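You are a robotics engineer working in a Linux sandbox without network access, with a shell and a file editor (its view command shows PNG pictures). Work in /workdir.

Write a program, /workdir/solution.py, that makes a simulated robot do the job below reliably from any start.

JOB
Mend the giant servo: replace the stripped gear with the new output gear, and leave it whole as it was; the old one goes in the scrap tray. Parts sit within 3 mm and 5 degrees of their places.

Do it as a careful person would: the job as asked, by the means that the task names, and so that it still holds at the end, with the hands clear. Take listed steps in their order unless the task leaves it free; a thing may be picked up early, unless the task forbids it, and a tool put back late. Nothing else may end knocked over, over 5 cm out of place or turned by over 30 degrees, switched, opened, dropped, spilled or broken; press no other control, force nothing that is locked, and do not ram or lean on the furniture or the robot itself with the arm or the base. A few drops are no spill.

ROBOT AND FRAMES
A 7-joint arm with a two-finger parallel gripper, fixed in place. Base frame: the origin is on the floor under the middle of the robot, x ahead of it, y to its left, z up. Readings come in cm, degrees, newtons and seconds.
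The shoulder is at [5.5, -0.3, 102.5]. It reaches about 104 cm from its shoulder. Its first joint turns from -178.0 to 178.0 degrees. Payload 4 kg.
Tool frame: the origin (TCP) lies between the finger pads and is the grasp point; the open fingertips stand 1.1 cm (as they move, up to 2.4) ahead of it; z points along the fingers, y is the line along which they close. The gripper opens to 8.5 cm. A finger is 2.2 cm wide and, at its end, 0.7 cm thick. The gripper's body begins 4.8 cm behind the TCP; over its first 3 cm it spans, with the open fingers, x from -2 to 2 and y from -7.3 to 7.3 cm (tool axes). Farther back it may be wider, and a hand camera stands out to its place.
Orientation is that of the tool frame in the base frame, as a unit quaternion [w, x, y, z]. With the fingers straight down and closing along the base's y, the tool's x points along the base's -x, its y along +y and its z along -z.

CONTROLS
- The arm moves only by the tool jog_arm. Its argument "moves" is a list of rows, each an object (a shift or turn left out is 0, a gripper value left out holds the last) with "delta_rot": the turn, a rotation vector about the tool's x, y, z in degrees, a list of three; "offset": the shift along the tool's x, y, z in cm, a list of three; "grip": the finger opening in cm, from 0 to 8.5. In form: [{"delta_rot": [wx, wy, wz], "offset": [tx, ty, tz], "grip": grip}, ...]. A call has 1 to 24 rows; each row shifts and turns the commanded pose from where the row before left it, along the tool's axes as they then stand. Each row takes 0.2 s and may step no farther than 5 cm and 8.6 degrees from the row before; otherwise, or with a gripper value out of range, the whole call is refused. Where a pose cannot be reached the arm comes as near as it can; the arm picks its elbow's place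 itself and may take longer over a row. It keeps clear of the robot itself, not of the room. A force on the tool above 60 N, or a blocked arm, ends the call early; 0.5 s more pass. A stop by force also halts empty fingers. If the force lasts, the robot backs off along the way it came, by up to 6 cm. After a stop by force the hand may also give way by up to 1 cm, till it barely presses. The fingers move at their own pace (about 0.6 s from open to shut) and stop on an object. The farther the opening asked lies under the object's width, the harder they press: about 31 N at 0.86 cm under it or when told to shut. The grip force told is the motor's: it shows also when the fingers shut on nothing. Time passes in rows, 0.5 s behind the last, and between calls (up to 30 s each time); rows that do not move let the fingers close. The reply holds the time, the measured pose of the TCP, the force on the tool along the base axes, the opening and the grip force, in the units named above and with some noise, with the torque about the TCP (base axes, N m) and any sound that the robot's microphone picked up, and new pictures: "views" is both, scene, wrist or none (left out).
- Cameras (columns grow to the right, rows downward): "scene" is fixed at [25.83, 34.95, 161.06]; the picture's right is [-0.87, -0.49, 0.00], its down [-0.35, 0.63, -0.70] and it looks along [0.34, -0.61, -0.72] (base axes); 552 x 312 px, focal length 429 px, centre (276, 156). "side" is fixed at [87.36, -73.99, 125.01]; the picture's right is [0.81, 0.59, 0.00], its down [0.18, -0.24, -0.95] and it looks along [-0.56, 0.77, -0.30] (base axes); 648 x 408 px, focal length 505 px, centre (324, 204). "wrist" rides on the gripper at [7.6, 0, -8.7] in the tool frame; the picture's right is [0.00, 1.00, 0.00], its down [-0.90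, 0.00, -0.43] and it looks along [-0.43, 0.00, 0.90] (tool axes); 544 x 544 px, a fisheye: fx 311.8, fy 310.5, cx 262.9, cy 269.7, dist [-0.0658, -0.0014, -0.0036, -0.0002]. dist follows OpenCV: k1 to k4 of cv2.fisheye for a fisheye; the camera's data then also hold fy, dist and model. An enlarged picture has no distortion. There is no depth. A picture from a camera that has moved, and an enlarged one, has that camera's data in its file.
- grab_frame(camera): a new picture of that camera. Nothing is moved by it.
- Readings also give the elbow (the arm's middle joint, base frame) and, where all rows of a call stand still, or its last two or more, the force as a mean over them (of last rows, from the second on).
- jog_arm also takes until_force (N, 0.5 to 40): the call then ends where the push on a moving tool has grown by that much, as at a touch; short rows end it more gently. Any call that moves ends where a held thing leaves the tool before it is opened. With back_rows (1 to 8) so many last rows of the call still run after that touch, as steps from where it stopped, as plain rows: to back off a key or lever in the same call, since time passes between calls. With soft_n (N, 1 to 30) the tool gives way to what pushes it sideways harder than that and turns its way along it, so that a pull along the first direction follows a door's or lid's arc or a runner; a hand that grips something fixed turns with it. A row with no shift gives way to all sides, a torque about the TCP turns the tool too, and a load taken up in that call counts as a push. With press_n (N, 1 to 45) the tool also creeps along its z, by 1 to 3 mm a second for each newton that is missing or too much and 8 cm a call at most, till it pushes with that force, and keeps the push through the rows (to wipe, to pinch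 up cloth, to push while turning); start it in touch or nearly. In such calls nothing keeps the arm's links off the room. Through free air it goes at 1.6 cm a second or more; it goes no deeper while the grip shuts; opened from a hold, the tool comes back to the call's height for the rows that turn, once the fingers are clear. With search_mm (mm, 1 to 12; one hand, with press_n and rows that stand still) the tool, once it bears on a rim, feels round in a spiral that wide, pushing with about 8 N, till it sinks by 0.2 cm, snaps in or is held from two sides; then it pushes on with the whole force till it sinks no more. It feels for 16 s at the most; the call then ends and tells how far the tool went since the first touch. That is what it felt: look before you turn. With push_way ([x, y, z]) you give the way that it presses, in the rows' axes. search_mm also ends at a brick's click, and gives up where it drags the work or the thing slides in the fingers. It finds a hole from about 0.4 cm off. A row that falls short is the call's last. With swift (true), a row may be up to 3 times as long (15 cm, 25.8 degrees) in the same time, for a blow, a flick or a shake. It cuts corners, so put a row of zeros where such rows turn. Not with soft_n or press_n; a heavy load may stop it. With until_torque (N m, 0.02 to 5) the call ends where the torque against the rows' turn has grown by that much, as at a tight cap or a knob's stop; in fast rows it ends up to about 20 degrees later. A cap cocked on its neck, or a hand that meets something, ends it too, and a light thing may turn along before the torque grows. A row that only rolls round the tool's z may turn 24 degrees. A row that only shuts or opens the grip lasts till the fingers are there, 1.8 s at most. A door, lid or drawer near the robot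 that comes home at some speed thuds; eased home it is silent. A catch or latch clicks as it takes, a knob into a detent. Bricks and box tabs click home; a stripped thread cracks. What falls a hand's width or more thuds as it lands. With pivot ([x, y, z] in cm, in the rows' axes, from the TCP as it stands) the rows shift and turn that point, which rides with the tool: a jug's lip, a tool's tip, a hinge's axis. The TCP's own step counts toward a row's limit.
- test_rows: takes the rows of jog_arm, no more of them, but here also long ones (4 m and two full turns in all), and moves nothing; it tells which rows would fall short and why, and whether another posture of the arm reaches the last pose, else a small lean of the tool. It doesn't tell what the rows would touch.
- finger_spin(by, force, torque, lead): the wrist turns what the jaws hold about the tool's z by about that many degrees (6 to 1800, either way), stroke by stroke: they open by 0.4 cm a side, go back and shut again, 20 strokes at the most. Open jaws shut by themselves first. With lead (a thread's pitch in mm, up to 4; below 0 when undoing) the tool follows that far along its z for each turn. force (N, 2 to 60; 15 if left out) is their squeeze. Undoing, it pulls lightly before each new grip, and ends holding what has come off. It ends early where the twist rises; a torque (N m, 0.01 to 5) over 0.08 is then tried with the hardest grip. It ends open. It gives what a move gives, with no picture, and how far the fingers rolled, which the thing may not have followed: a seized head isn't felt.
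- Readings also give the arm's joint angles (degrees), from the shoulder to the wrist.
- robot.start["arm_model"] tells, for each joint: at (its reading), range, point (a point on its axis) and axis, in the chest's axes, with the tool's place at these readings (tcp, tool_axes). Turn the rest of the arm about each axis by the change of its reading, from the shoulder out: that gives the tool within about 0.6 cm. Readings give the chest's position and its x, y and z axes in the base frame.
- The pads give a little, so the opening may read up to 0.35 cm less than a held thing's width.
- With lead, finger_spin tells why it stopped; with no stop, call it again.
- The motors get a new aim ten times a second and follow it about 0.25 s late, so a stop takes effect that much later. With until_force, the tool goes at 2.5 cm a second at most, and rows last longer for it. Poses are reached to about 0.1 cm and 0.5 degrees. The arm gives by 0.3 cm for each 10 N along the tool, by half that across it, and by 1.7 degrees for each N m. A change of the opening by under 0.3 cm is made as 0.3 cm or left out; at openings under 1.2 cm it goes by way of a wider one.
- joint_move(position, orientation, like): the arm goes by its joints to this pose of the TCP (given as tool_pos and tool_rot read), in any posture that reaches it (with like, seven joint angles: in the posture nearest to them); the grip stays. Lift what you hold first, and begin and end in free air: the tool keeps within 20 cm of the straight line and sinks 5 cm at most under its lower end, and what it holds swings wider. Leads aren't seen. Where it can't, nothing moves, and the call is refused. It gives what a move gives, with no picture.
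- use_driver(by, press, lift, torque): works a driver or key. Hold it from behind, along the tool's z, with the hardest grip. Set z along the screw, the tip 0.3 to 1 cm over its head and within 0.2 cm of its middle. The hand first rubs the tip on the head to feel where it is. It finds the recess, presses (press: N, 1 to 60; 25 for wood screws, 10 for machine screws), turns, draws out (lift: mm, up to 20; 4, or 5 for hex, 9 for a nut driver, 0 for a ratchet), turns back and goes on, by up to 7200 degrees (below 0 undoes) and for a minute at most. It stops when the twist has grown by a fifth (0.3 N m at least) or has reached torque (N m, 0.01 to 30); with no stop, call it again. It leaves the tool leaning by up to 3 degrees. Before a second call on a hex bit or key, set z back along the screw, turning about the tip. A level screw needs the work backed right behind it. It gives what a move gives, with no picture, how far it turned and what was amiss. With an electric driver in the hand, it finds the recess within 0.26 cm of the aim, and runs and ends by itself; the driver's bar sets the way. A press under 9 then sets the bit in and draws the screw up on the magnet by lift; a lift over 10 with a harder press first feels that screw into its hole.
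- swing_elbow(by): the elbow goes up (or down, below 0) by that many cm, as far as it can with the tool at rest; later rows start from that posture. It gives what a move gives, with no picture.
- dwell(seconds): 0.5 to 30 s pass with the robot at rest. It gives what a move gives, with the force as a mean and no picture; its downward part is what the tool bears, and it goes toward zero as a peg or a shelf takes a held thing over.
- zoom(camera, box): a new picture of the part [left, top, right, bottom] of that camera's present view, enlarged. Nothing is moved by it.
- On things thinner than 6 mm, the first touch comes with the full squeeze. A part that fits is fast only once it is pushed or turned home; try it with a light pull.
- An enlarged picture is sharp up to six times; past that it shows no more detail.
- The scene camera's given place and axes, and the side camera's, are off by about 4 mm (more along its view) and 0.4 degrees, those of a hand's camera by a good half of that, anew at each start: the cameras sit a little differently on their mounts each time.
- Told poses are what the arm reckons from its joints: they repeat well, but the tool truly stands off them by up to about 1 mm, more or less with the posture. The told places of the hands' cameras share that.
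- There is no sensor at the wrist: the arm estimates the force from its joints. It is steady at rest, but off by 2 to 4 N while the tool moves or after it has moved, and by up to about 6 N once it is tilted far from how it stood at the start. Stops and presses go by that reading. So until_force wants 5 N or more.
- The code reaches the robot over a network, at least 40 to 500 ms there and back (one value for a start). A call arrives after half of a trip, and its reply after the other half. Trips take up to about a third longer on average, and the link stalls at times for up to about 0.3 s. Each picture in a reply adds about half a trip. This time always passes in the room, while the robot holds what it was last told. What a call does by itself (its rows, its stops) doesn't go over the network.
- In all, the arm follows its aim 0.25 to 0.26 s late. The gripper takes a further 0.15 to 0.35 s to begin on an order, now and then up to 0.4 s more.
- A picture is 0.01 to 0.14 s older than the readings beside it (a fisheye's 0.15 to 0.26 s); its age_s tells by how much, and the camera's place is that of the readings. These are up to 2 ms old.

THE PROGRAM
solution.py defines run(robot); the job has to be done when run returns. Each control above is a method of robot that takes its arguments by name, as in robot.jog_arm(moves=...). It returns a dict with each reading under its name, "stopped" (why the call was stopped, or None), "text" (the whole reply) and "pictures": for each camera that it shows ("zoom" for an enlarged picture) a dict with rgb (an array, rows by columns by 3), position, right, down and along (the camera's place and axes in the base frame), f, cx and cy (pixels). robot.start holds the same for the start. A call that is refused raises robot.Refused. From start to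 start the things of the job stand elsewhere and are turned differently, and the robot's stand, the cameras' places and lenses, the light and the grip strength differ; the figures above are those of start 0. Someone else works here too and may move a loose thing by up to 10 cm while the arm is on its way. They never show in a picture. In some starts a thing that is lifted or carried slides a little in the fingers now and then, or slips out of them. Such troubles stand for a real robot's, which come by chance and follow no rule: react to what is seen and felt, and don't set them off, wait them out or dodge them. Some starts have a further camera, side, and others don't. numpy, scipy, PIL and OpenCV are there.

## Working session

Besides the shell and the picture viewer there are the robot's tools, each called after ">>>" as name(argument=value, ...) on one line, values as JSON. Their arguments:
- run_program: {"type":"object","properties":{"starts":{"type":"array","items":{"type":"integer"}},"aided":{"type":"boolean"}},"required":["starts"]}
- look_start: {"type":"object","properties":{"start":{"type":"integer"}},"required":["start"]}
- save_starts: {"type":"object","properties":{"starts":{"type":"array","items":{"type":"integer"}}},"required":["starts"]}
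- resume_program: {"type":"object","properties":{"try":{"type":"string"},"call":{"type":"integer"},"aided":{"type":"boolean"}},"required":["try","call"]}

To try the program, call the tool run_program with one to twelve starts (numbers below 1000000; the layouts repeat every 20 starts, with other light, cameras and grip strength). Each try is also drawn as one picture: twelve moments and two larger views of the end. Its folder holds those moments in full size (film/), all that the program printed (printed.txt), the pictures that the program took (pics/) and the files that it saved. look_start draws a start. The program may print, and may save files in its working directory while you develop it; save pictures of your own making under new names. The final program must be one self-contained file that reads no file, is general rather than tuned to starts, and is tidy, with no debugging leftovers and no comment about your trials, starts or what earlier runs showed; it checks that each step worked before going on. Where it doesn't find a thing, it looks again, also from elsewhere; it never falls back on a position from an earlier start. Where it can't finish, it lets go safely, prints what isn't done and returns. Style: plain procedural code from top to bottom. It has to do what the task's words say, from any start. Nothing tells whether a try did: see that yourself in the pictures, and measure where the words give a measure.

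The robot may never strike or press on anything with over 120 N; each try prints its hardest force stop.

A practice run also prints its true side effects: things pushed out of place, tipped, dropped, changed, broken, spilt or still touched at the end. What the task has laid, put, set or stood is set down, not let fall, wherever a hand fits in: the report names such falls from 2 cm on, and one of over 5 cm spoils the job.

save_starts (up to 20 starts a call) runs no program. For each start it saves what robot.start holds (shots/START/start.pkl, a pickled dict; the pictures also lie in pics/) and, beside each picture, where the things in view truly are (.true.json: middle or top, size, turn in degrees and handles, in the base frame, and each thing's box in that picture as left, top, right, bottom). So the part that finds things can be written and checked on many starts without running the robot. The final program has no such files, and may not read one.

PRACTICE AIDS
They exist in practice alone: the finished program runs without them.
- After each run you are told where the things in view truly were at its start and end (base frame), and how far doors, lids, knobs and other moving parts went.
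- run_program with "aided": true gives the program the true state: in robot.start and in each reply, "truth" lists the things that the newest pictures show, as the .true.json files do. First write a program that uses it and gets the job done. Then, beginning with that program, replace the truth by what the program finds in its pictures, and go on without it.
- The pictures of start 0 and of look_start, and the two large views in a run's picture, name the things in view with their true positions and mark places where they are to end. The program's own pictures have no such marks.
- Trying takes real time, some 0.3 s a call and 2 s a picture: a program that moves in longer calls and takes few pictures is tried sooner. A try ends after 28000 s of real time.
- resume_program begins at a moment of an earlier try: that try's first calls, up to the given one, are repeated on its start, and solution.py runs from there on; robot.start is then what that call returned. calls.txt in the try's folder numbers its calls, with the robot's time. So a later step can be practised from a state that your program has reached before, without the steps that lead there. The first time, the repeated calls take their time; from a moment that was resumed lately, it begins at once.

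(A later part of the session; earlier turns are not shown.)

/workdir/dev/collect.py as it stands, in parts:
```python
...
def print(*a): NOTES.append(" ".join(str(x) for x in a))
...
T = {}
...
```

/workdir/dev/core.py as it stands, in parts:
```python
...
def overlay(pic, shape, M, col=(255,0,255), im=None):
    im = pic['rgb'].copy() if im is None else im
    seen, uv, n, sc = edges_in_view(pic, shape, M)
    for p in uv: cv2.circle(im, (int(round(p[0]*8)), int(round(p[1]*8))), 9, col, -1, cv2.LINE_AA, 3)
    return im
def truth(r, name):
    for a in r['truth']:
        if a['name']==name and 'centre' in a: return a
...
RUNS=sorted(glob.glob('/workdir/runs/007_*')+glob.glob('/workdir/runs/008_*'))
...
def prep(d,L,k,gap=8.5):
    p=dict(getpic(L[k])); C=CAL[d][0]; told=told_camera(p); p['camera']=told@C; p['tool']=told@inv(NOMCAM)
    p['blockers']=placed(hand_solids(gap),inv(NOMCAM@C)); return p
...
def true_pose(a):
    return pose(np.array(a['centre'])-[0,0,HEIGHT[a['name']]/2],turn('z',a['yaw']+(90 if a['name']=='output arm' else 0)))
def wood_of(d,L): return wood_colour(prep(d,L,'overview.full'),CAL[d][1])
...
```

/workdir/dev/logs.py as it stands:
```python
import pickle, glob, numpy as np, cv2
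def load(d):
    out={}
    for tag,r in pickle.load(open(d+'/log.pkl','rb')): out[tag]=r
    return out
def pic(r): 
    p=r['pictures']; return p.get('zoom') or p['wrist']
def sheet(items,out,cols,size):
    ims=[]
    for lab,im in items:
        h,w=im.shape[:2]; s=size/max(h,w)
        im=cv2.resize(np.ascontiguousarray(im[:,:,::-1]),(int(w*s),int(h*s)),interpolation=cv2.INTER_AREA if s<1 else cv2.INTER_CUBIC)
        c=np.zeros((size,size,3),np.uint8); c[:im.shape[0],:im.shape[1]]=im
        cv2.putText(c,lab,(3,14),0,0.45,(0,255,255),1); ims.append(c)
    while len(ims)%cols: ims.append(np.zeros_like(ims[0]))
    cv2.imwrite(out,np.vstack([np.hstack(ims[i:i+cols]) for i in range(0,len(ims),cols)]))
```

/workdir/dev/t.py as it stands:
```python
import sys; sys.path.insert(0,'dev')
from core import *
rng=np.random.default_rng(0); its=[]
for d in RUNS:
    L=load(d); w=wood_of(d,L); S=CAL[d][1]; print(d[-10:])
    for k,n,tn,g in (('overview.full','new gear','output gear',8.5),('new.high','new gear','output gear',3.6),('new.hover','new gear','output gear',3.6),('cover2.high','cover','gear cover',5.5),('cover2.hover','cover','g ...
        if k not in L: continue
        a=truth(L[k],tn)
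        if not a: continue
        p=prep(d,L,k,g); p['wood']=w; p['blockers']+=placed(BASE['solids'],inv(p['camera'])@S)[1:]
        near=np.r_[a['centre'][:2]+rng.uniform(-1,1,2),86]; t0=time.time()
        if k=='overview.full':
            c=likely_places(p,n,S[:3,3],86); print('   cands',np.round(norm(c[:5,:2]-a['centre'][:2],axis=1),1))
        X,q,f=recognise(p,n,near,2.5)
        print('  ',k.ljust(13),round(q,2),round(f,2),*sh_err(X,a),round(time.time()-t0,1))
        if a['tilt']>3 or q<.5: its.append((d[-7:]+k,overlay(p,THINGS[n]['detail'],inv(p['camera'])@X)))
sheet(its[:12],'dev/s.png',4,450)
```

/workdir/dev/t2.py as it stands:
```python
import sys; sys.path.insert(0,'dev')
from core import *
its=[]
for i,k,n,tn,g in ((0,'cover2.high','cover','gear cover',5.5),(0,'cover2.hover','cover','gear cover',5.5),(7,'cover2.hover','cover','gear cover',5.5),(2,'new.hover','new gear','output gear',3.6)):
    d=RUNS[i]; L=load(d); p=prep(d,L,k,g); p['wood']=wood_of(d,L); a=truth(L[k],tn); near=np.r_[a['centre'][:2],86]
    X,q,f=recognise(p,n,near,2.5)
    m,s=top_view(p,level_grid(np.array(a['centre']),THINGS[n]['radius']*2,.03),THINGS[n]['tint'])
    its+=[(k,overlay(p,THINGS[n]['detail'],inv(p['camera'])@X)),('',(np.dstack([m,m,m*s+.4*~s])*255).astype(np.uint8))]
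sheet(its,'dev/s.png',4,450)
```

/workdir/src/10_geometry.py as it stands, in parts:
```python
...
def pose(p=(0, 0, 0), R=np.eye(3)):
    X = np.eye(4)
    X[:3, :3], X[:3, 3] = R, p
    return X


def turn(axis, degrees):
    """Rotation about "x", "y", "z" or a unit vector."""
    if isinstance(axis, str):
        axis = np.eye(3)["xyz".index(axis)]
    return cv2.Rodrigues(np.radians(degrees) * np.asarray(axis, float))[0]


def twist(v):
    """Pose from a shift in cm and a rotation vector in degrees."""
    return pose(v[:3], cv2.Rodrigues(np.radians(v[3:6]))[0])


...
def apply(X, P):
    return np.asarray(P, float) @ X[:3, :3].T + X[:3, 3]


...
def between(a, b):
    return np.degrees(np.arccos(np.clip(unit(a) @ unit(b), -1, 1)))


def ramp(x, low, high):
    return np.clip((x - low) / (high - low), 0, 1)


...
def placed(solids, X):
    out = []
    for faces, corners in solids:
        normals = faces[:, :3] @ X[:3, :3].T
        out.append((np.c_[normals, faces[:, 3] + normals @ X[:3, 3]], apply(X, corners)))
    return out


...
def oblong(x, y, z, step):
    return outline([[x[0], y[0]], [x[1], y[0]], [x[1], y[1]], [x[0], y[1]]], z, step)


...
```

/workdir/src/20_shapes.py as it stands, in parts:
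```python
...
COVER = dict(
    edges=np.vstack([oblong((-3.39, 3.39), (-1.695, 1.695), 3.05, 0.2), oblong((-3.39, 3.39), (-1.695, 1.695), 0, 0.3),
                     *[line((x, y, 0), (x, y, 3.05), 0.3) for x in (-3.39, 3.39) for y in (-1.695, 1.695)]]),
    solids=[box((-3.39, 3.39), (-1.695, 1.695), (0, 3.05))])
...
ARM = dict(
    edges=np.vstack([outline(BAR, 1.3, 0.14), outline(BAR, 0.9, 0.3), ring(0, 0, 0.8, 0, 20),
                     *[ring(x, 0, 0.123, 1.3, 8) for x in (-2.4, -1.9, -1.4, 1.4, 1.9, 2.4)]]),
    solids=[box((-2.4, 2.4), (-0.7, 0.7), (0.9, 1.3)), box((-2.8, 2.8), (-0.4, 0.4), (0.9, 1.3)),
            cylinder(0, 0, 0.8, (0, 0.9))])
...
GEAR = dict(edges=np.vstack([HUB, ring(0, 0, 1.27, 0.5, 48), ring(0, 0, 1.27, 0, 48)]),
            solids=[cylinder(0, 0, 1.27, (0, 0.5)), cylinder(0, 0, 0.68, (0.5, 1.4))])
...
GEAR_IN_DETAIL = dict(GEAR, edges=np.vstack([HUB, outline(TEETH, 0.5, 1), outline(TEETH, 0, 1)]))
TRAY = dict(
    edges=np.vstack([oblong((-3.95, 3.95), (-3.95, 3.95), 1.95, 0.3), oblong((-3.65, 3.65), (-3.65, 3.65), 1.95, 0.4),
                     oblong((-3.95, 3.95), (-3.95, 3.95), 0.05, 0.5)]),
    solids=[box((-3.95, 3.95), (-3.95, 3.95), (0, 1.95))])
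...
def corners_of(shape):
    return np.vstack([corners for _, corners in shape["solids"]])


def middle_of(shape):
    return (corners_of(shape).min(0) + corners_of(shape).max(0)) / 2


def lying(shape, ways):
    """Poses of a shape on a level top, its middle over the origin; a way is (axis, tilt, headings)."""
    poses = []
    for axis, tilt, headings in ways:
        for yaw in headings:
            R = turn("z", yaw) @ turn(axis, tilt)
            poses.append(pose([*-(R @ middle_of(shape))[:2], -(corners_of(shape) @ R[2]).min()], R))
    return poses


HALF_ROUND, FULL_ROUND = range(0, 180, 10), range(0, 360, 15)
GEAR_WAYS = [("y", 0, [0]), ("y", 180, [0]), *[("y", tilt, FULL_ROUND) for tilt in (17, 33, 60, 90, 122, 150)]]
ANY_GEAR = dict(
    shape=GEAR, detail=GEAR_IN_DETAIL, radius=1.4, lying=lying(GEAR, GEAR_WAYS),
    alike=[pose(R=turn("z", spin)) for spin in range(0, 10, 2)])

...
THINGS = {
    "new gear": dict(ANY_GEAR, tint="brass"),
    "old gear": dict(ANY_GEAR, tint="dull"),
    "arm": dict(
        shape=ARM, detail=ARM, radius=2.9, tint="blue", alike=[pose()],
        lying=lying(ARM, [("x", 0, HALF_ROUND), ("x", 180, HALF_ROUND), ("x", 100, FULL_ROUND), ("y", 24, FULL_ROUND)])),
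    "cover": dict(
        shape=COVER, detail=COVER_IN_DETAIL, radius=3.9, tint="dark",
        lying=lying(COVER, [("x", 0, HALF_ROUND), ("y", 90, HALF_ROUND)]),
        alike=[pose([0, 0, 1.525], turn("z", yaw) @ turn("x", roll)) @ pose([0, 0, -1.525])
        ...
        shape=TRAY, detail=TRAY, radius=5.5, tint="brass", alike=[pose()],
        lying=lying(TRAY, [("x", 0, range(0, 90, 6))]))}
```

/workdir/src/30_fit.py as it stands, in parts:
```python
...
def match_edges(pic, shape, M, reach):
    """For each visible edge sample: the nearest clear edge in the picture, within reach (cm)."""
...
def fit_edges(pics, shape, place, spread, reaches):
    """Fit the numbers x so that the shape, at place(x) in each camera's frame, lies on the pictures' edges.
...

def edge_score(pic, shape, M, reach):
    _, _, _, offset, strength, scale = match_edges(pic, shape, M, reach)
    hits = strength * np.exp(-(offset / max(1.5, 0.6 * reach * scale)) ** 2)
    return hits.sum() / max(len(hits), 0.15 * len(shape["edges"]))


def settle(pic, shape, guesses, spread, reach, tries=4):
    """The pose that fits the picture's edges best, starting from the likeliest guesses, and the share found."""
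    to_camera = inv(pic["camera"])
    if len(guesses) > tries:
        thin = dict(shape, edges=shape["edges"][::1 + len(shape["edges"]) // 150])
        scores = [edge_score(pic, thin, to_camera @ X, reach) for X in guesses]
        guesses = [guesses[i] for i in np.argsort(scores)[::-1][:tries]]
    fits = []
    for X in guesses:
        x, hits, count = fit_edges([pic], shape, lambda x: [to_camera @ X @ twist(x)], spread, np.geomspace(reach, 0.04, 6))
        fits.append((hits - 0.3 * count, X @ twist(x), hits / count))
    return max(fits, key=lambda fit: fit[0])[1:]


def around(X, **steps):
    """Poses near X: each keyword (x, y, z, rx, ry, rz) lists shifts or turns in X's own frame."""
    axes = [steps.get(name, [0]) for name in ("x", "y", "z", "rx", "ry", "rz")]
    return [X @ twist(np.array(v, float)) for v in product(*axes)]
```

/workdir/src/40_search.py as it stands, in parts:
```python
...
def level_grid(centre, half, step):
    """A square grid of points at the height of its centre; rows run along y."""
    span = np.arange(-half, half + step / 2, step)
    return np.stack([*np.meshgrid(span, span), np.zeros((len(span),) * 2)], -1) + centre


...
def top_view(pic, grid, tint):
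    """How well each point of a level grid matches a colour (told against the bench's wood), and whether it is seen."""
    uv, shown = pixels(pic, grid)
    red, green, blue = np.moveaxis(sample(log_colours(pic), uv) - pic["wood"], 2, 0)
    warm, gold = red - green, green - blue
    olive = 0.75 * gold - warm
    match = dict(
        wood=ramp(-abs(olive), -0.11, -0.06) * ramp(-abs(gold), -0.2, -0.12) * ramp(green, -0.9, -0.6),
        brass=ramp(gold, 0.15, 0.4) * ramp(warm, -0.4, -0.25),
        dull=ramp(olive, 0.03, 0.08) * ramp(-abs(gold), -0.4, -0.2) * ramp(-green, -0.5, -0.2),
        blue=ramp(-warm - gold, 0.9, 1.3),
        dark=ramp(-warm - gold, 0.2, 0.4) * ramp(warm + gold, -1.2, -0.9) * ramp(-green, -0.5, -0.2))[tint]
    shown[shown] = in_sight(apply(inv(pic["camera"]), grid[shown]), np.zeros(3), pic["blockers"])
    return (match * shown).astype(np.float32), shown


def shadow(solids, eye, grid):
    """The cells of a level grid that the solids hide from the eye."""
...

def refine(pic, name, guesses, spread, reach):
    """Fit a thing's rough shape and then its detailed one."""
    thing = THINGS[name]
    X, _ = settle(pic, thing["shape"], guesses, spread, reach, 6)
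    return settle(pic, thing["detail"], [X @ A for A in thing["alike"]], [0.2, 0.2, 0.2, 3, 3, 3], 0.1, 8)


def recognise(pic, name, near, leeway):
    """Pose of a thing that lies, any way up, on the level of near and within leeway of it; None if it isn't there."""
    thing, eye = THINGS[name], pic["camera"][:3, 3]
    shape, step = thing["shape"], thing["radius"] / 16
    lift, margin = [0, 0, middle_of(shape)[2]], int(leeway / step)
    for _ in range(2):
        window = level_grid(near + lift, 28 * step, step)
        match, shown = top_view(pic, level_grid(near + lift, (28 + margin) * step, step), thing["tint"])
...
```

View /workdir/dev/s.png

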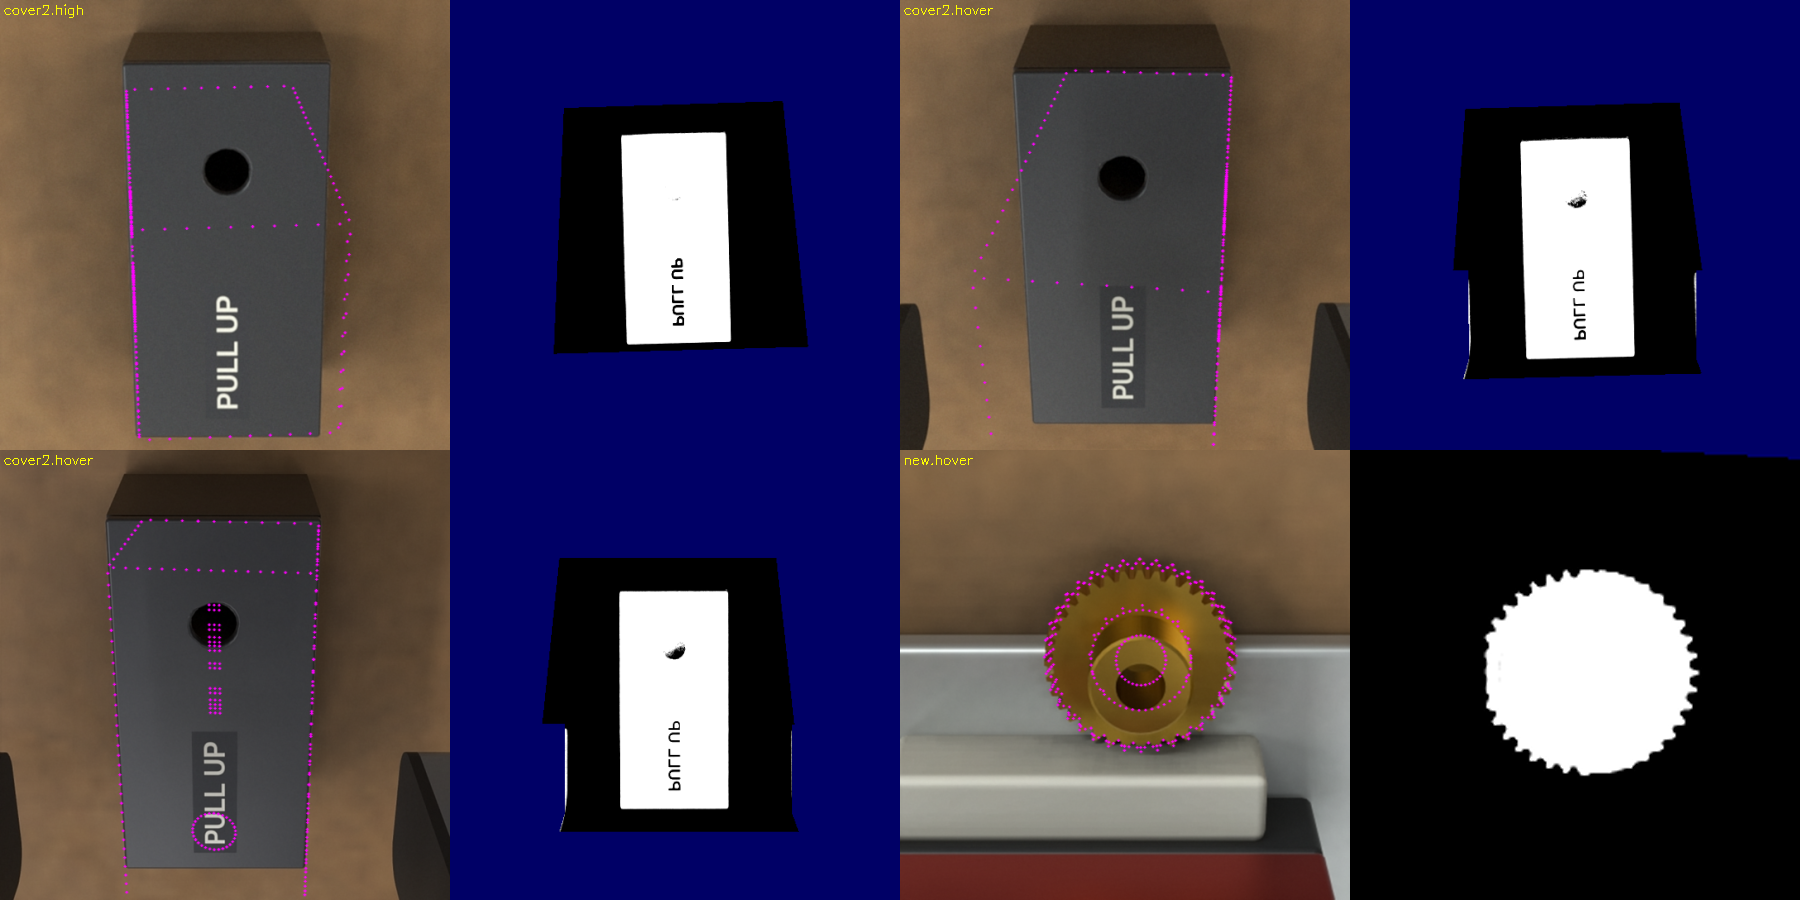

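```bash
cd /workdir && python - <<'E'
s=open('src/40_search.py').read()
s=s.replace('''        dark=ramp(-warm - gold, 0.2, 0.4) * ramp(warm + gold, -1.2, -0.9) * ramp(-green, -0.5, -0.2))[tint]''','''        dark=np.maximum(ramp(-warm - gold, 0.2, 0.4) * ramp(-green, -0.5, -0.2), ramp(-green, 0.4, 0.65))
        * ramp(warm + gold, -1.2, -0.9))[tint]''')
a=s.index('def refine(')
s=s[:a]+'''def refine(pic, name, guesses, spread, reach, tries=6):
    """Fit a thing's rough shape, again from slightly tipped poses, and then its detailed shape."""
    thing = THINGS[name]
    X, _ = settle(pic, thing["shape"], guesses, spread, reach, tries)
    tips = np.linspace(-35, 35, 7) / thing["radius"]
    X, _ = settle(pic, thing["shape"], around(X, rx=tips, ry=tips), spread, 0.15, 3)
    return settle(pic, thing["detail"], [X @ A for A in thing["alike"]], [0.2, 0.2, 0.2, 3, 3, 3], 0.12, 8)


def filled(pic, name, X):
    """How much of a thing's outline shows its colour."""
    thing = THINGS[name]
    window = level_grid(apply(X, middle_of(thing["shape"])), 2 * thing["radius"], thing["radius"] / 16)
    match, shown = top_view(pic, window, thing["tint"])
    mask = shadow(placed(thing["shape"]["solids"], X), pic["camera"][:3, 3], window)
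    return (match * mask).sum() / max((shown * mask).sum(), 0.5 * mask.sum(), 1)


def recognise(pic, name, near, leeway):
    """Pose of a thing that lies, any way up, about on the level of near and within leeway of it, and the share found."""
    thing, eye = THINGS[name], pic["camera"][:3, 3]
    shape, step = thing["shape"], thing["radius"] / 16
    lift = [0, 0, middle_of(shape)[2]]
    for margin in (int(leeway / step), 8):
        window = level_grid(near + lift, 28 * step, step)
        match, shown = top_view(pic, level_grid(near + lift, (28 + margin) * step, step), thing["tint"])
        evidence, ways = match - np.float32(0.5) * shown, []
        for poses in thing["lying"]:
            found = []
            for X in poses:
                mask = shadow(placed(shape["solids"], pose(near) @ X), eye, window)
                _, score, _, (i, j) = cv2.minMaxLoc(cv2.matchTemplate(evidence, mask, cv2.TM_CCORR))
                found.append((score, pose(near + step * np.array([i - margin, j - margin, 0])) @ X))
            ways += sorted(found, key=lambda f: -f[0])[:2]
        near = np.r_[apply(max(ways, key=lambda f: f[0])[1], middle_of(shape))[:2], near[2]]
    return refine(pic, name, [X for _, X in ways], [0.4, 0.4, 0.4, 6, 6, 6], 0.1 + step, len(ways))
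'''
open('src/40_search.py','w').write(s)
s=open('src/20_shapes.py').read()
a=s.index('def lying('); b=s.index('HALF_ROUND, FULL')
s=s[:a]+'''def lying(shape, axis, tilt, headings):
    """Poses of a shape, tilted about one of its axes, on a level top with its middle over the origin."""
    turns = [turn("z", yaw) @ turn(axis, tilt) for yaw in headings]
    return [pose([*-(R @ middle_of(shape))[:2], -(corners_of(shape) @ R[2]).min()], R) for R in turns]


'''+s[b:]
s=s.replace('''GEAR_WAYS = [("y", 0, [0]), ("y", 180, [0]), *[("y", tilt, FULL_ROUND) for tilt in (17, 33, 60, 90, 122, 150)]]
''','')
s=s.replace('''    shape=GEAR, detail=GEAR_IN_DETAIL, radius=1.4, lying=lying(GEAR, GEAR_WAYS),
    alike=[pose(R=turn("z", spin)) for spin in range(0, 10, 2)])''','''    shape=GEAR, detail=GEAR_IN_DETAIL, radius=1.4, alike=[pose(R=turn("z", spin)) for spin in range(0, 10, 2)],
    lying=[lying(GEAR, "y", tilt, FULL_ROUND if tilt % 180 else [0]) for tilt in (0, 25, 55, 90, 122, 155, 180)])''')
s=s.replace('''lying=lying(ARM, [("x", 0, HALF_ROUND), ("x", 180, HALF_ROUND), ("x", 100, FULL_ROUND), ("y", 24, FULL_ROUND)])),''','''lying=[lying(ARM, "x", 0, HALF_ROUND), lying(ARM, "x", 180, HALF_ROUND),
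               lying(ARM, "x", 100, FULL_ROUND), lying(ARM, "y", 24, FULL_ROUND)]),''')
s=s.replace('''lying=lying(COVER, [("x", 0, HALF_ROUND), ("y", 90, HALF_ROUND)]),''','''lying=[lying(COVER, "x", 0, HALF_ROUND), lying(COVER, "y", 90, HALF_ROUND)],''')
s=s.replace('''lying=lying(TRAY, [("x", 0, range(0, 90, 6))]))}''','''lying=[lying(TRAY, "x", 0, range(0, 90, 6))])}''')
open('src/20_shapes.py','w').write(s)
E
sed -i 's/X,q,f=recognise(p,n,near,2.5)/X,q=recognise(p,n,near,2.5); f=filled(p,n,X)/' dev/t.py dev/t2.py; time python dev/t.py
```

```text
007_start1
   cands [ 0.3 16.7 14.9 22.3 20.9]
   overview.full 0.58 0.85 [ 0.17 -0.21 -0.39] 3 0 -18 1.2
   new.high      0.86 0.96 [ 0.05 -0.05 -0.01] 0 0 -18 0.9
   new.hover     0.89 0.97 [ 0.03 -0.06  0.05] 0 0 -18 1.0
   cover2.high   0.86 0.92 [ 0.02 -0.04  0.01] 0 0 -2 0.5
   cover2.hover  0.7 0.92 [ 0.06 -0.03  0.01] 2 0 -2 0.5
   arm2.high     0.86 0.84 [ 0.    0.   -0.07] 5 0 89 0.6
   arm2.hover    0.88 0.81 [ 0.   -0.07  0.04] 2 0 89 0.6
007_start4
   cands [ 0.2 17.6 20.9 22.9 25.6]
   overview.full 0.4 0.83 [-0.02  0.2  -0.35] 22 16 -119 1.0
   new.high      0.81 0.96 [-0.01  0.07 -0.01] 16 16 34 0.6
   new.hover     0.85 0.96 [-0.    0.04 -0.  ] 16 16 65 0.6
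   cover2.high   0.89 0.97 [-0.04  0.05  0.  ] 0 0 0 0.3
   cover2.hover  0.92 0.89 [-0.05  0.02  0.04] 0 0 0 0.3
   arm2.high     0.9 0.77 [-0.03  0.    0.07] 1 0 90 0.3
   arm2.hover    0.84 0.85 [-0.07  0.03  0.09] 0 0 90 0.4
08_start14
   cands [ 0.2 10.8 10.  16.5 16.2]
   overview.full 0.49 0.77 [ 0.01 -0.15 -0.76] 3 0 -63 0.7
   new.high      0.87 0.95 [-0.02 -0.02 -0.07] 0 0 -67 0.6
   new.hover     0.87 0.95 [ 0.   -0.03 -0.06] 0 0 -67 0.6
   cover2.high   0.89 0.96 [-0.06 -0.05  0.03] 0 0 0 0.3
   cover2.hover  0.92 0.87 [-0.04 -0.09  0.03] 0 0 0 0.3
   arm2.high     0.9 0.75 [ 0.   -0.11  0.1 ] 1 0 90 0.4
   arm2.hover    0.87 0.85 [-0.03 -0.09  0.07] 0 0 90 0.4
08_start16
   cands [25.8  0.2 27.8 31.6 33.5]
   overview.full 0.45 0.87 [-0.1  -0.29  0.11] 154 0 144 0.8
   new.high      0.21 0.72 [-0.32 -1.17  0.29] 122 0 -176 0.6
   new.hover     0.89 0.92 [-0.   -0.01  0.14] 0 0 93 0.6
   cover2.high   0.63 0.94 [-0.03  0.13 -0.3 ] 0 0 0 0.3
08_start18
   cands [ 0.3  7.7 12.8 11.6 15.6]
   overview.full 0.45 0.8 [ 0.46  0.45 -0.18] 157 16 26 0.7
   new.high      0.68 0.88 [-0.02  0.14 -0.46] 164 16 -45 0.5
   new.hover     0.46 0.84 [-0.02  0.03 -0.17] 170 16 -55 0.6
   cover2.high   0.87 0.95 [ 0.01 -0.01  0.07] 0 0 0 0.3
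   cover2.hover  0.94 0.89 [-0.05  0.02  0.06] 0 0 0 0.3
   arm2.high     0.9 0.79 [ 0.06 -0.03  0.08] 1 0 90 0.4
   arm2.hover    0.88 0.86 [ 0.02 -0.04  0.05] 0 0 90 0.5
08_start19
   cands [ 0.2 27.6 27.5 33.6 33.5]
   overview.full 0.59 0.86 [ 0.19 -0.05 -0.04] 24 27 -96 0.8
   new.high      0.87 0.96 [-0.09 -0.    0.02] 27 27 -94 0.7
   new.hover     0.89 0.95 [-0.09 -0.07 -0.  ] 27 27 -94 0.6
008_start2
   cands [ 0.3 28.7 29.5 34.7 35.4]
   overview.full 0.44 0.86 [ 0.38 -0.15  0.12] 17 0 51 0.7
   new.high      0.89 0.94 [ 0.01  0.04 -0.01] 0 0 53 0.6
   new.hover     0.88 0.95 [ 0.04  0.04 -0.  ] 0 0 43 0.6
   cover2.high   0.86 0.94 [0.04 0.13 0.03] 1 0 -1 0.3
   cover2.hover  0.91 0.86 [0.04 0.11 0.04] 0 0 -1 0.4
   arm2.high     0.93 0.81 [0.02 0.13 0.02] 0 0 89 0.4
008_start3
   cands [ 0.1 22.3 24.  28.  29.4]
   overview.full 0.42 0.87 [ 0.18 -0.05  0.19] 19 0 116 0.9
   new.high      0.88 0.95 [-0.01  0.04 -0.03] 0 0 114 0.8
   new.hover     0.91 0.96 [-0.02  0.06 -0.03] 0 0 114 0.8
   cover2.high   0.9 0.94 [-0.05  0.05  0.03] 0 0 0 0.5
   cover2.hover  0.92 0.89 [-0.06  0.04  0.06] 0 0 0 0.5
   arm2.high     0.93 0.75 [-0.02  0.12  0.11] 1 0 90 0.5
   arm2.hover    0.86 0.85 [-0.04  0.1   0.07] 1 0 90 0.5
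008_start7
   cands [ 0.2 13.2 11.4 18.2 17.1]
   overview.full 0.3 0.55 [ 0.23  0.12 -0.2 ] 176 122 31 1.1
008_start9
   cands [ 0.3 14.  17.4 19.4 22.2]
   overview.full 0.45 0.77 [-0.24 -0.07 -0.92] 2 0 0 1.0
   new.high      0.83 0.91 [-0.05 -0.02 -0.08] 0 0 2 0.7
   new.hover     0.86 0.91 [-0.04 -0.03  0.01] 0 0 2 0.9
   cover2.high   0.88 0.96 [-0.06 -0.12  0.07] 0 0 -1 0.5
   cover2.hover  0.63 0.9 [-0.04 -0.06  0.03] 2 0 179 0.5
   arm2.high     0.93 0.78 [ 0.03 -0.13  0.12] 1 0 89 0.5
   arm2.hover    0.9 0.85 [-0.03 -0.13  0.07] 0 0 90 0.5
real	0m34.690s
user	0m38.074s
sys	0m0.624s
```

```bash
cd /workdir && python - <<'E'
s=open('src/30_fit.py').read()
a=s.index('def settle('); b=s.index('def around(')
s=s[:a]+'''def settle(pic, shape, guesses, spread, reach, tries=4):
    """Fit the likeliest guesses to the picture's edges. Returns the different outcomes (pose, share found), best first."""
    to_camera = inv(pic["camera"])
    if len(guesses) > tries:
        thin = dict(shape, edges=shape["edges"][::1 + len(shape["edges"]) // 150])
        scores = [edge_score(pic, thin, to_camera @ X, reach) for X in guesses]
        guesses = [guesses[i] for i in np.argsort(scores)[::-1][:tries]]
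    fits, outcomes = [], []
    for X in guesses:
        x, hits, count = fit_edges([pic], shape, lambda x: [to_camera @ X @ twist(x)], spread, np.geomspace(reach, 0.04, 6))
        fits.append((hits - 0.3 * count, X @ twist(x), hits / count))
    for _, X, share in sorted(fits, key=lambda fit: -fit[0]):
        if all(norm(X[:3, 3] - Y[:3, 3]) > 0.25 or between(X[:3, 2], Y[:3, 2]) > 8 for Y, _ in outcomes):
            outcomes.append((X, share))
    return outcomes


'''+s[b:]
open('src/30_fit.py','w').write(s)
s=open('src/40_search.py').read()
a=s.index('def refine('); b=s.index('def filled(')
s=s[:a]+'''def refine(pic, name, guesses, spread, reach, tries):
    """Pose of a thing, from guesses by way of its rough and its detailed shape, and the share of its edges found."""
    thing, fits = THINGS[name], []
    tips = np.linspace(-35, 35, 7) / thing["radius"]
    for X, _ in settle(pic, thing["shape"], guesses, spread, reach, tries)[:3]:
        X, _ = settle(pic, thing["shape"], around(X, rx=tips, ry=tips), spread, 0.15, 3)[0]
        fits += [X @ A for A in thing["alike"]]
    X, _ = settle(pic, thing["detail"], fits, spread, 0.12, len(fits))[0]
    return settle(pic, thing["detail"], around(X, rx=[-2, 0, 2], ry=[-2, 0, 2]), spread, 0.08, 9)[0]


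'''+s[b:]
open('src/40_search.py','w').write(s)
s=open('src/20_shapes.py').read()
s=s.replace('''    edges=np.vstack([oblong((-3.39, 3.39), (-1.695, 1.695), 3.05, 0.2), oblong((-3.39, 3.39), (-1.695, 1.695), 0, 0.3),
''','''    edges=np.vstack([*[oblong((-3.39, 3.39), (-1.695, 1.695), z, step) for z, step in ((3.05, 0.2), (0, 0.3))],
''')
open('src/20_shapes.py','w').write(s)
E
sed -i "s/(('overview.full','new gear','output gear',8.5),/(/" dev/t.py; time python dev/t.py | awk '{ if ($2<0.8 || NF<3) print }'
```

```text
007_start1
   cover2.hover  0.71 0.73 [-0.03 -2.16  2.61] 83 0 -129 1.6
007_start4
08_start14
08_start16
   new.high      0.27 0.73 [-0.33 -1.02  0.21] 124 0 170 1.7
08_start18
   new.high      0.74 0.89 [-0.03  0.24 -0.76] 163 16 35 1.5
   new.hover     0.47 0.84 [-0.02  0.06 -0.23] 169 16 -65 1.9
08_start19
008_start2
008_start3
   cover2.hover  0.72 0.85 [ 0.   -2.01  2.27] 82 0 -57 1.5
008_start7
008_start9
real	1m14.329s
user	1m13.298s
sys	0m0.708s
```

```bash
cd /workdir && cat > dev/t2.py <<'E'
import sys; sys.path.insert(0,'dev')
import core
from core import *
its=[]
old=core.settle
def spy(*a,**k):
    o=old(*a,**k); print('    ',len(a[2]),[(round(between(X[:3,2],np.array([0,0,1.]))),round(q,2),np.round(X[:3,3]-T[:3,3],1).tolist()) for X,q in o[:6]]); return o
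core.settle=spy
for i,k,n,tn,g in ((0,'cover2.hover','cover','gear cover',5.5),(4,'new.high','new gear','output gear',3.6),(4,'new.hover','new gear','output gear',3.6)):
    d=RUNS[i]; L=load(d); p=prep(d,L,k,g); p['wood']=wood_of(d,L); a=truth(L[k],tn); near=np.r_[a['centre'][:2],86]; T=true_pose(a)
    X,q=recognise(p,n,near,2.5); print(q)
    m,s=top_view(p,level_grid(np.array(a['centre']),THINGS[n]['radius']*2,.03),THINGS[n]['tint'])
    its+=[(k,overlay(p,THINGS[n]['detail'],inv(p['camera'])@X)),('',(np.dstack([m,m,m*s+.4*~s])*255).astype(np.uint8))]
sheet(its,'dev/s.png',4,450)
E
python dev/t2.py
```

```text
     4 [(2, np.float64(0.96), [0.1, 0.0, 0.0]), (85, np.float64(0.24), [-1.6, -2.2, 3.4]), (86, np.float64(0.21), [1.6, -2.2, 3.7])]
     49 [(2, np.float64(0.96), [0.1, 0.0, 0.0])]
     49 [(83, np.float64(0.31), [-1.5, -2.2, 3.2])]
     49 [(84, np.float64(0.54), [1.5, -2.2, 3.7])]
     24 [(83, np.float64(0.72), [1.5, -2.2, 3.7]), (2, np.float64(0.7), [0.1, 0.0, 0.0]), (83, np.float64(0.58), [-1.5, -2.4, 3.3]), (97, np.float64(0.57), [-1.6, -2.1, 4.1]), (178, np.float64(0.59), [0.1, -0.1, 3.1]), (97, np.float64(0.46), [1.6, -2.5, 3.7])]
     9 [(83, np.float64(0.72), [1.5, -2.2, 3.7])]
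0.7226343900269578
     12 [(173, np.float64(0.49), [-0.0, -0.2, 1.3]), (162, np.float64(0.34), [0.0, -0.1, 1.1]), (154, np.float64(0.28), [-0.0, -0.1, 1.4]), (25, np.float64(0.23), [0.0, -0.0, 0.8]), (3, np.float64(0.21), [-0.0, 0.2, -0.4]), (123, np.float64(0.15), [-0.1, -0.4, 1.2])]
     49 [(172, np.float64(0.48), [-0.0, -0.2, 1.4]), (150, np.float64(0.39), [-0.0, -0.1, 1.3]), (153, np.float64(0.38), [-0.0, -0.1, 1.3])]
     49 [(173, np.float64(0.45), [-0.0, -0.1, 1.3]), (167, np.float64(0.43), [-0.0, -0.1, 1.3]), (157, np.float64(0.39), [-0.0, -0.1, 1.2])]
     49 [(173, np.float64(0.47), [-0.0, -0.2, 1.4]), (173, np.float64(0.4), [-0.0, -0.2, 1.4])]
     15 [(163, np.float64(0.75), [-0.0, 0.0, 0.6])]
     9 [(163, np.float64(0.74), [-0.0, 0.0, 0.6])]
0.7366548042704626
     12 [(177, np.float64(0.44), [-0.0, -0.2, 1.4]), (160, np.float64(0.32), [-0.0, -0.2, 1.5]), (154, np.float64(0.25), [-0.0, -0.1, 1.5]), (121, np.float64(0.18), [0.2, -0.4, 1.3]), (86, np.float64(0.2), [-0.0, 0.1, 1.1]), (89, np.float64(0.18), [-0.1, 0.1, 1.0])]
     49 [(174, np.float64(0.47), [-0.0, -0.2, 1.5])]
     49 [(176, np.float64(0.5), [-0.0, -0.2, 1.5])]
     49 [(176, np.float64(0.49), [-0.0, -0.2, 1.5])]
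     15 [(169, np.float64(0.47), [-0.0, -0.1, 1.2])]
     9 [(169, np.float64(0.47), [-0.0, -0.1, 1.2])]
0.4715127941550623
```

View /workdir/dev/s.png

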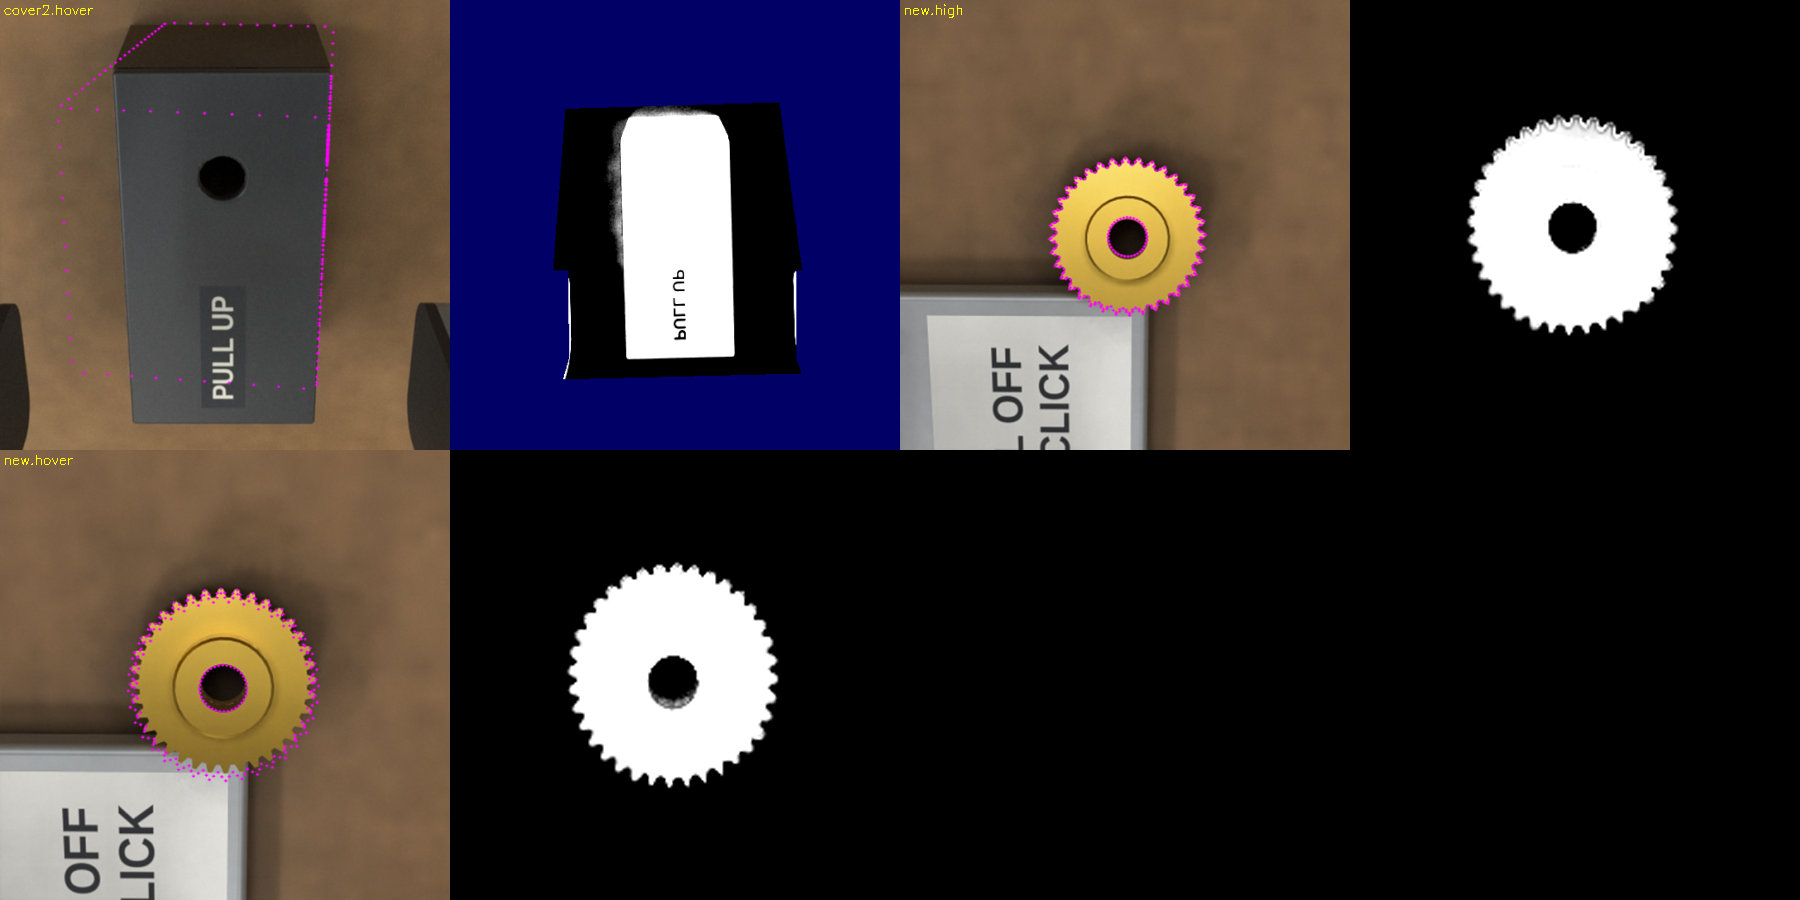

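```bash
cd /workdir && python - <<'E'
s=open('src/30_fit.py').read()
a=s.index('def edge_score('); b=s.index('def around(')
s=s[:a]+'''def likeliest(pic, shape, guesses, reach, count):
    """The few guessed poses at which most of the shape's edges have an edge of the picture close by."""
    if len(guesses) <= count:
        return guesses
    thin, scores = dict(shape, edges=shape["edges"][::1 + len(shape["edges"]) // 150]), []
    for X in guesses:
        _, _, _, offset, strength, scale = match_edges(pic, thin, inv(pic["camera"]) @ X, reach)
        hits = strength * np.exp(-(offset / max(1.5, 0.6 * reach * scale)) ** 2)
        scores.append(hits.sum() / max(len(hits), 0.15 * len(thin["edges"])))
    return [guesses[i] for i in np.argsort(scores)[::-1][:count]]


def settle(pic, shape, guesses, spread, reach):
    """Fit each guess to the picture's edges. Returns the different outcomes (pose, share found), the best first."""
    to_camera, fits, outcomes = inv(pic["camera"]), [], []
    for X in guesses:
        x, hits, count = fit_edges([pic], shape, lambda x: [to_camera @ X @ twist(x)], spread, np.geomspace(reach, 0.04, 6))
        fits.append((hits - 0.3 * count, X @ twist(x), hits / count))
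    for _, X, share in sorted(fits, key=lambda fit: -fit[0]):
        if all(norm(X[:3, 3] - Y[:3, 3]) > 0.25 or between(X[:3, 2], Y[:3, 2]) > 8 for Y, _ in outcomes):
            outcomes.append((X, share))
    return outcomes


'''+s[b:]
open('src/30_fit.py','w').write(s)
s=open('src/40_search.py').read()
a=s.index('def refine('); b=s.index('def filled(')
s=s[:a]+'''def refine(pic, name, guesses, spread, reach):
    """Pose of a thing, from guesses by way of its rough and its detailed shape, and the share of its edges found."""
    thing = THINGS[name]
    tips = np.linspace(-35, 35, 7) / thing["radius"]
    rough = settle(pic, thing["shape"], guesses, spread, reach)
    guesses = [Y for X, share in rough[:3] if share >= 0.6 * rough[0][1]
               for Y in likeliest(pic, thing["shape"], around(X, rx=tips, ry=tips), 0.15, 3)]
    rough = settle(pic, thing["shape"], guesses, spread, 0.15)
    guesses = [X @ A for X, share in rough[:2] if share >= 0.6 * rough[0][1] for A in thing["alike"]]
    X, _ = settle(pic, thing["detail"], guesses, spread, 0.12)[0]
    return settle(pic, thing["detail"], around(X, rx=[-2, 0, 2], ry=[-2, 0, 2]), spread, 0.08)[0]


'''+s[b:]
a=s.index('        evidence, ways = ')
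s=s[:a]+'''        evidence, found = match - np.float32(0.5) * shown, []
        for way, poses in enumerate(thing["lying"]):
            for X in poses:
                mask = shadow(placed(shape["solids"], pose(near) @ X), eye, window)
                _, score, _, (i, j) = cv2.minMaxLoc(cv2.matchTemplate(evidence, mask, cv2.TM_CCORR))
                found.append((score, way, pose(near + step * np.array([i - margin, j - margin, 0])) @ X))
        best, _, X = max(found, key=lambda f: f[0])
        near = np.r_[apply(X, middle_of(shape))[:2], near[2]]
    if best <= 0:
        return X, 0.0
    ways = [[X for score, w, X in found if w == way and score > 0.7 * best] for way in range(len(thing["lying"]))]
    guesses = [X for poses in ways for X in likeliest(pic, shape, poses, 0.1 + step, 3)]
    return refine(pic, name, guesses, [0.4, 0.4, 0.4, 6, 6, 6], 0.1 + step)
'''
open('src/40_search.py','w').write(s)
s=open('src/20_shapes.py').read()
s=s.replace('''((3.05, 0.2), (0, 0.3))]''','''((3.05, 0.2), (0, 0.3))]''')
s=s.replace('''    shape=GEAR, detail=GEAR_IN_DETAIL, radius=1.4, alike=[pose(R=turn("z", spin)) for spin in range(0, 10, 2)],
    lying=[lying(GEAR, "y", tilt, FULL_ROUND if tilt % 180 else [0]) for tilt in (0, 25, 55, 90, 122, 155, 180)])''','''    shape=GEAR, detail=GEAR_IN_DETAIL, radius=1.4,
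    lying=[lying(GEAR, "y", tilt, FULL_ROUND if tilt % 180 else [0]) for tilt in (0, 16, 32, 58, 90, 122, 155, 180)],
    alike=[flip @ pose(R=turn("z", spin)) for flip in (pose(), pose([0, 0, 0.5], turn("x", 180))) for spin in (0, 2.5, 5, 7.5)])''')
open('src/20_shapes.py','w').write(s)
E
time python dev/t.py | awk '{ if ($2<0.8 || NF<3) print }'
```

```text
007_start1
007_start4
08_start14
08_start16
   cover2.high   0.73 1.0 [-0.24  0.15 -0.34] 87 0 -180 1.0
08_start18
   new.hover     0.79 0.9 [-0.02  0.02  0.04] 16 16 66 2.7
08_start19
008_start2
008_start3
008_start7
008_start9
real	1m14.451s
user	1m13.343s
sys	0m0.634s
```

```bash
cd /workdir && sed -i "s/^for i,k,n,tn,g in .*/for i,k,n,tn,g in ((3,'cover2.high','cover','gear cover',5.5),):/" dev/t2.py && python dev/t2.py
```

```text
     6 [(0, np.float64(0.77), [-0.0, 0.1, -0.3]), (89, np.float64(0.3), [-1.8, -1.6, 3.4]), (90, np.float64(0.22), [-0.5, -3.3, 3.4]), (1, np.float64(0.2), [-0.3, -0.1, -0.0]), (92, np.float64(0.09), [-0.1, -2.8, 3.4])]
     3 [(0, np.float64(0.78), [-0.0, 0.1, -0.3]), (11, np.float64(0.73), [-0.1, 0.2, -0.2])]
     16 [(0, np.float64(0.63), [-0.0, 0.1, -0.3]), (11, np.float64(0.5), [-0.2, 0.2, -0.3]), (169, np.float64(0.52), [0.0, -0.4, 2.7]), (180, np.float64(0.5), [-0.0, 0.1, 2.8]), (82, np.float64(0.4), [1.4, -0.1, 1.3]), (96, np.float64(0.25), [-1.5, -0.1, 1.1])]
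     9 [(0, np.float64(0.9), [0.0, 0.1, 0.0]), (3, np.float64(0.79), [-0.1, 0.3, -0.2]), (3, np.float64(0.36), [0.1, 0.2, -0.4])]
0.8999839658982207
```

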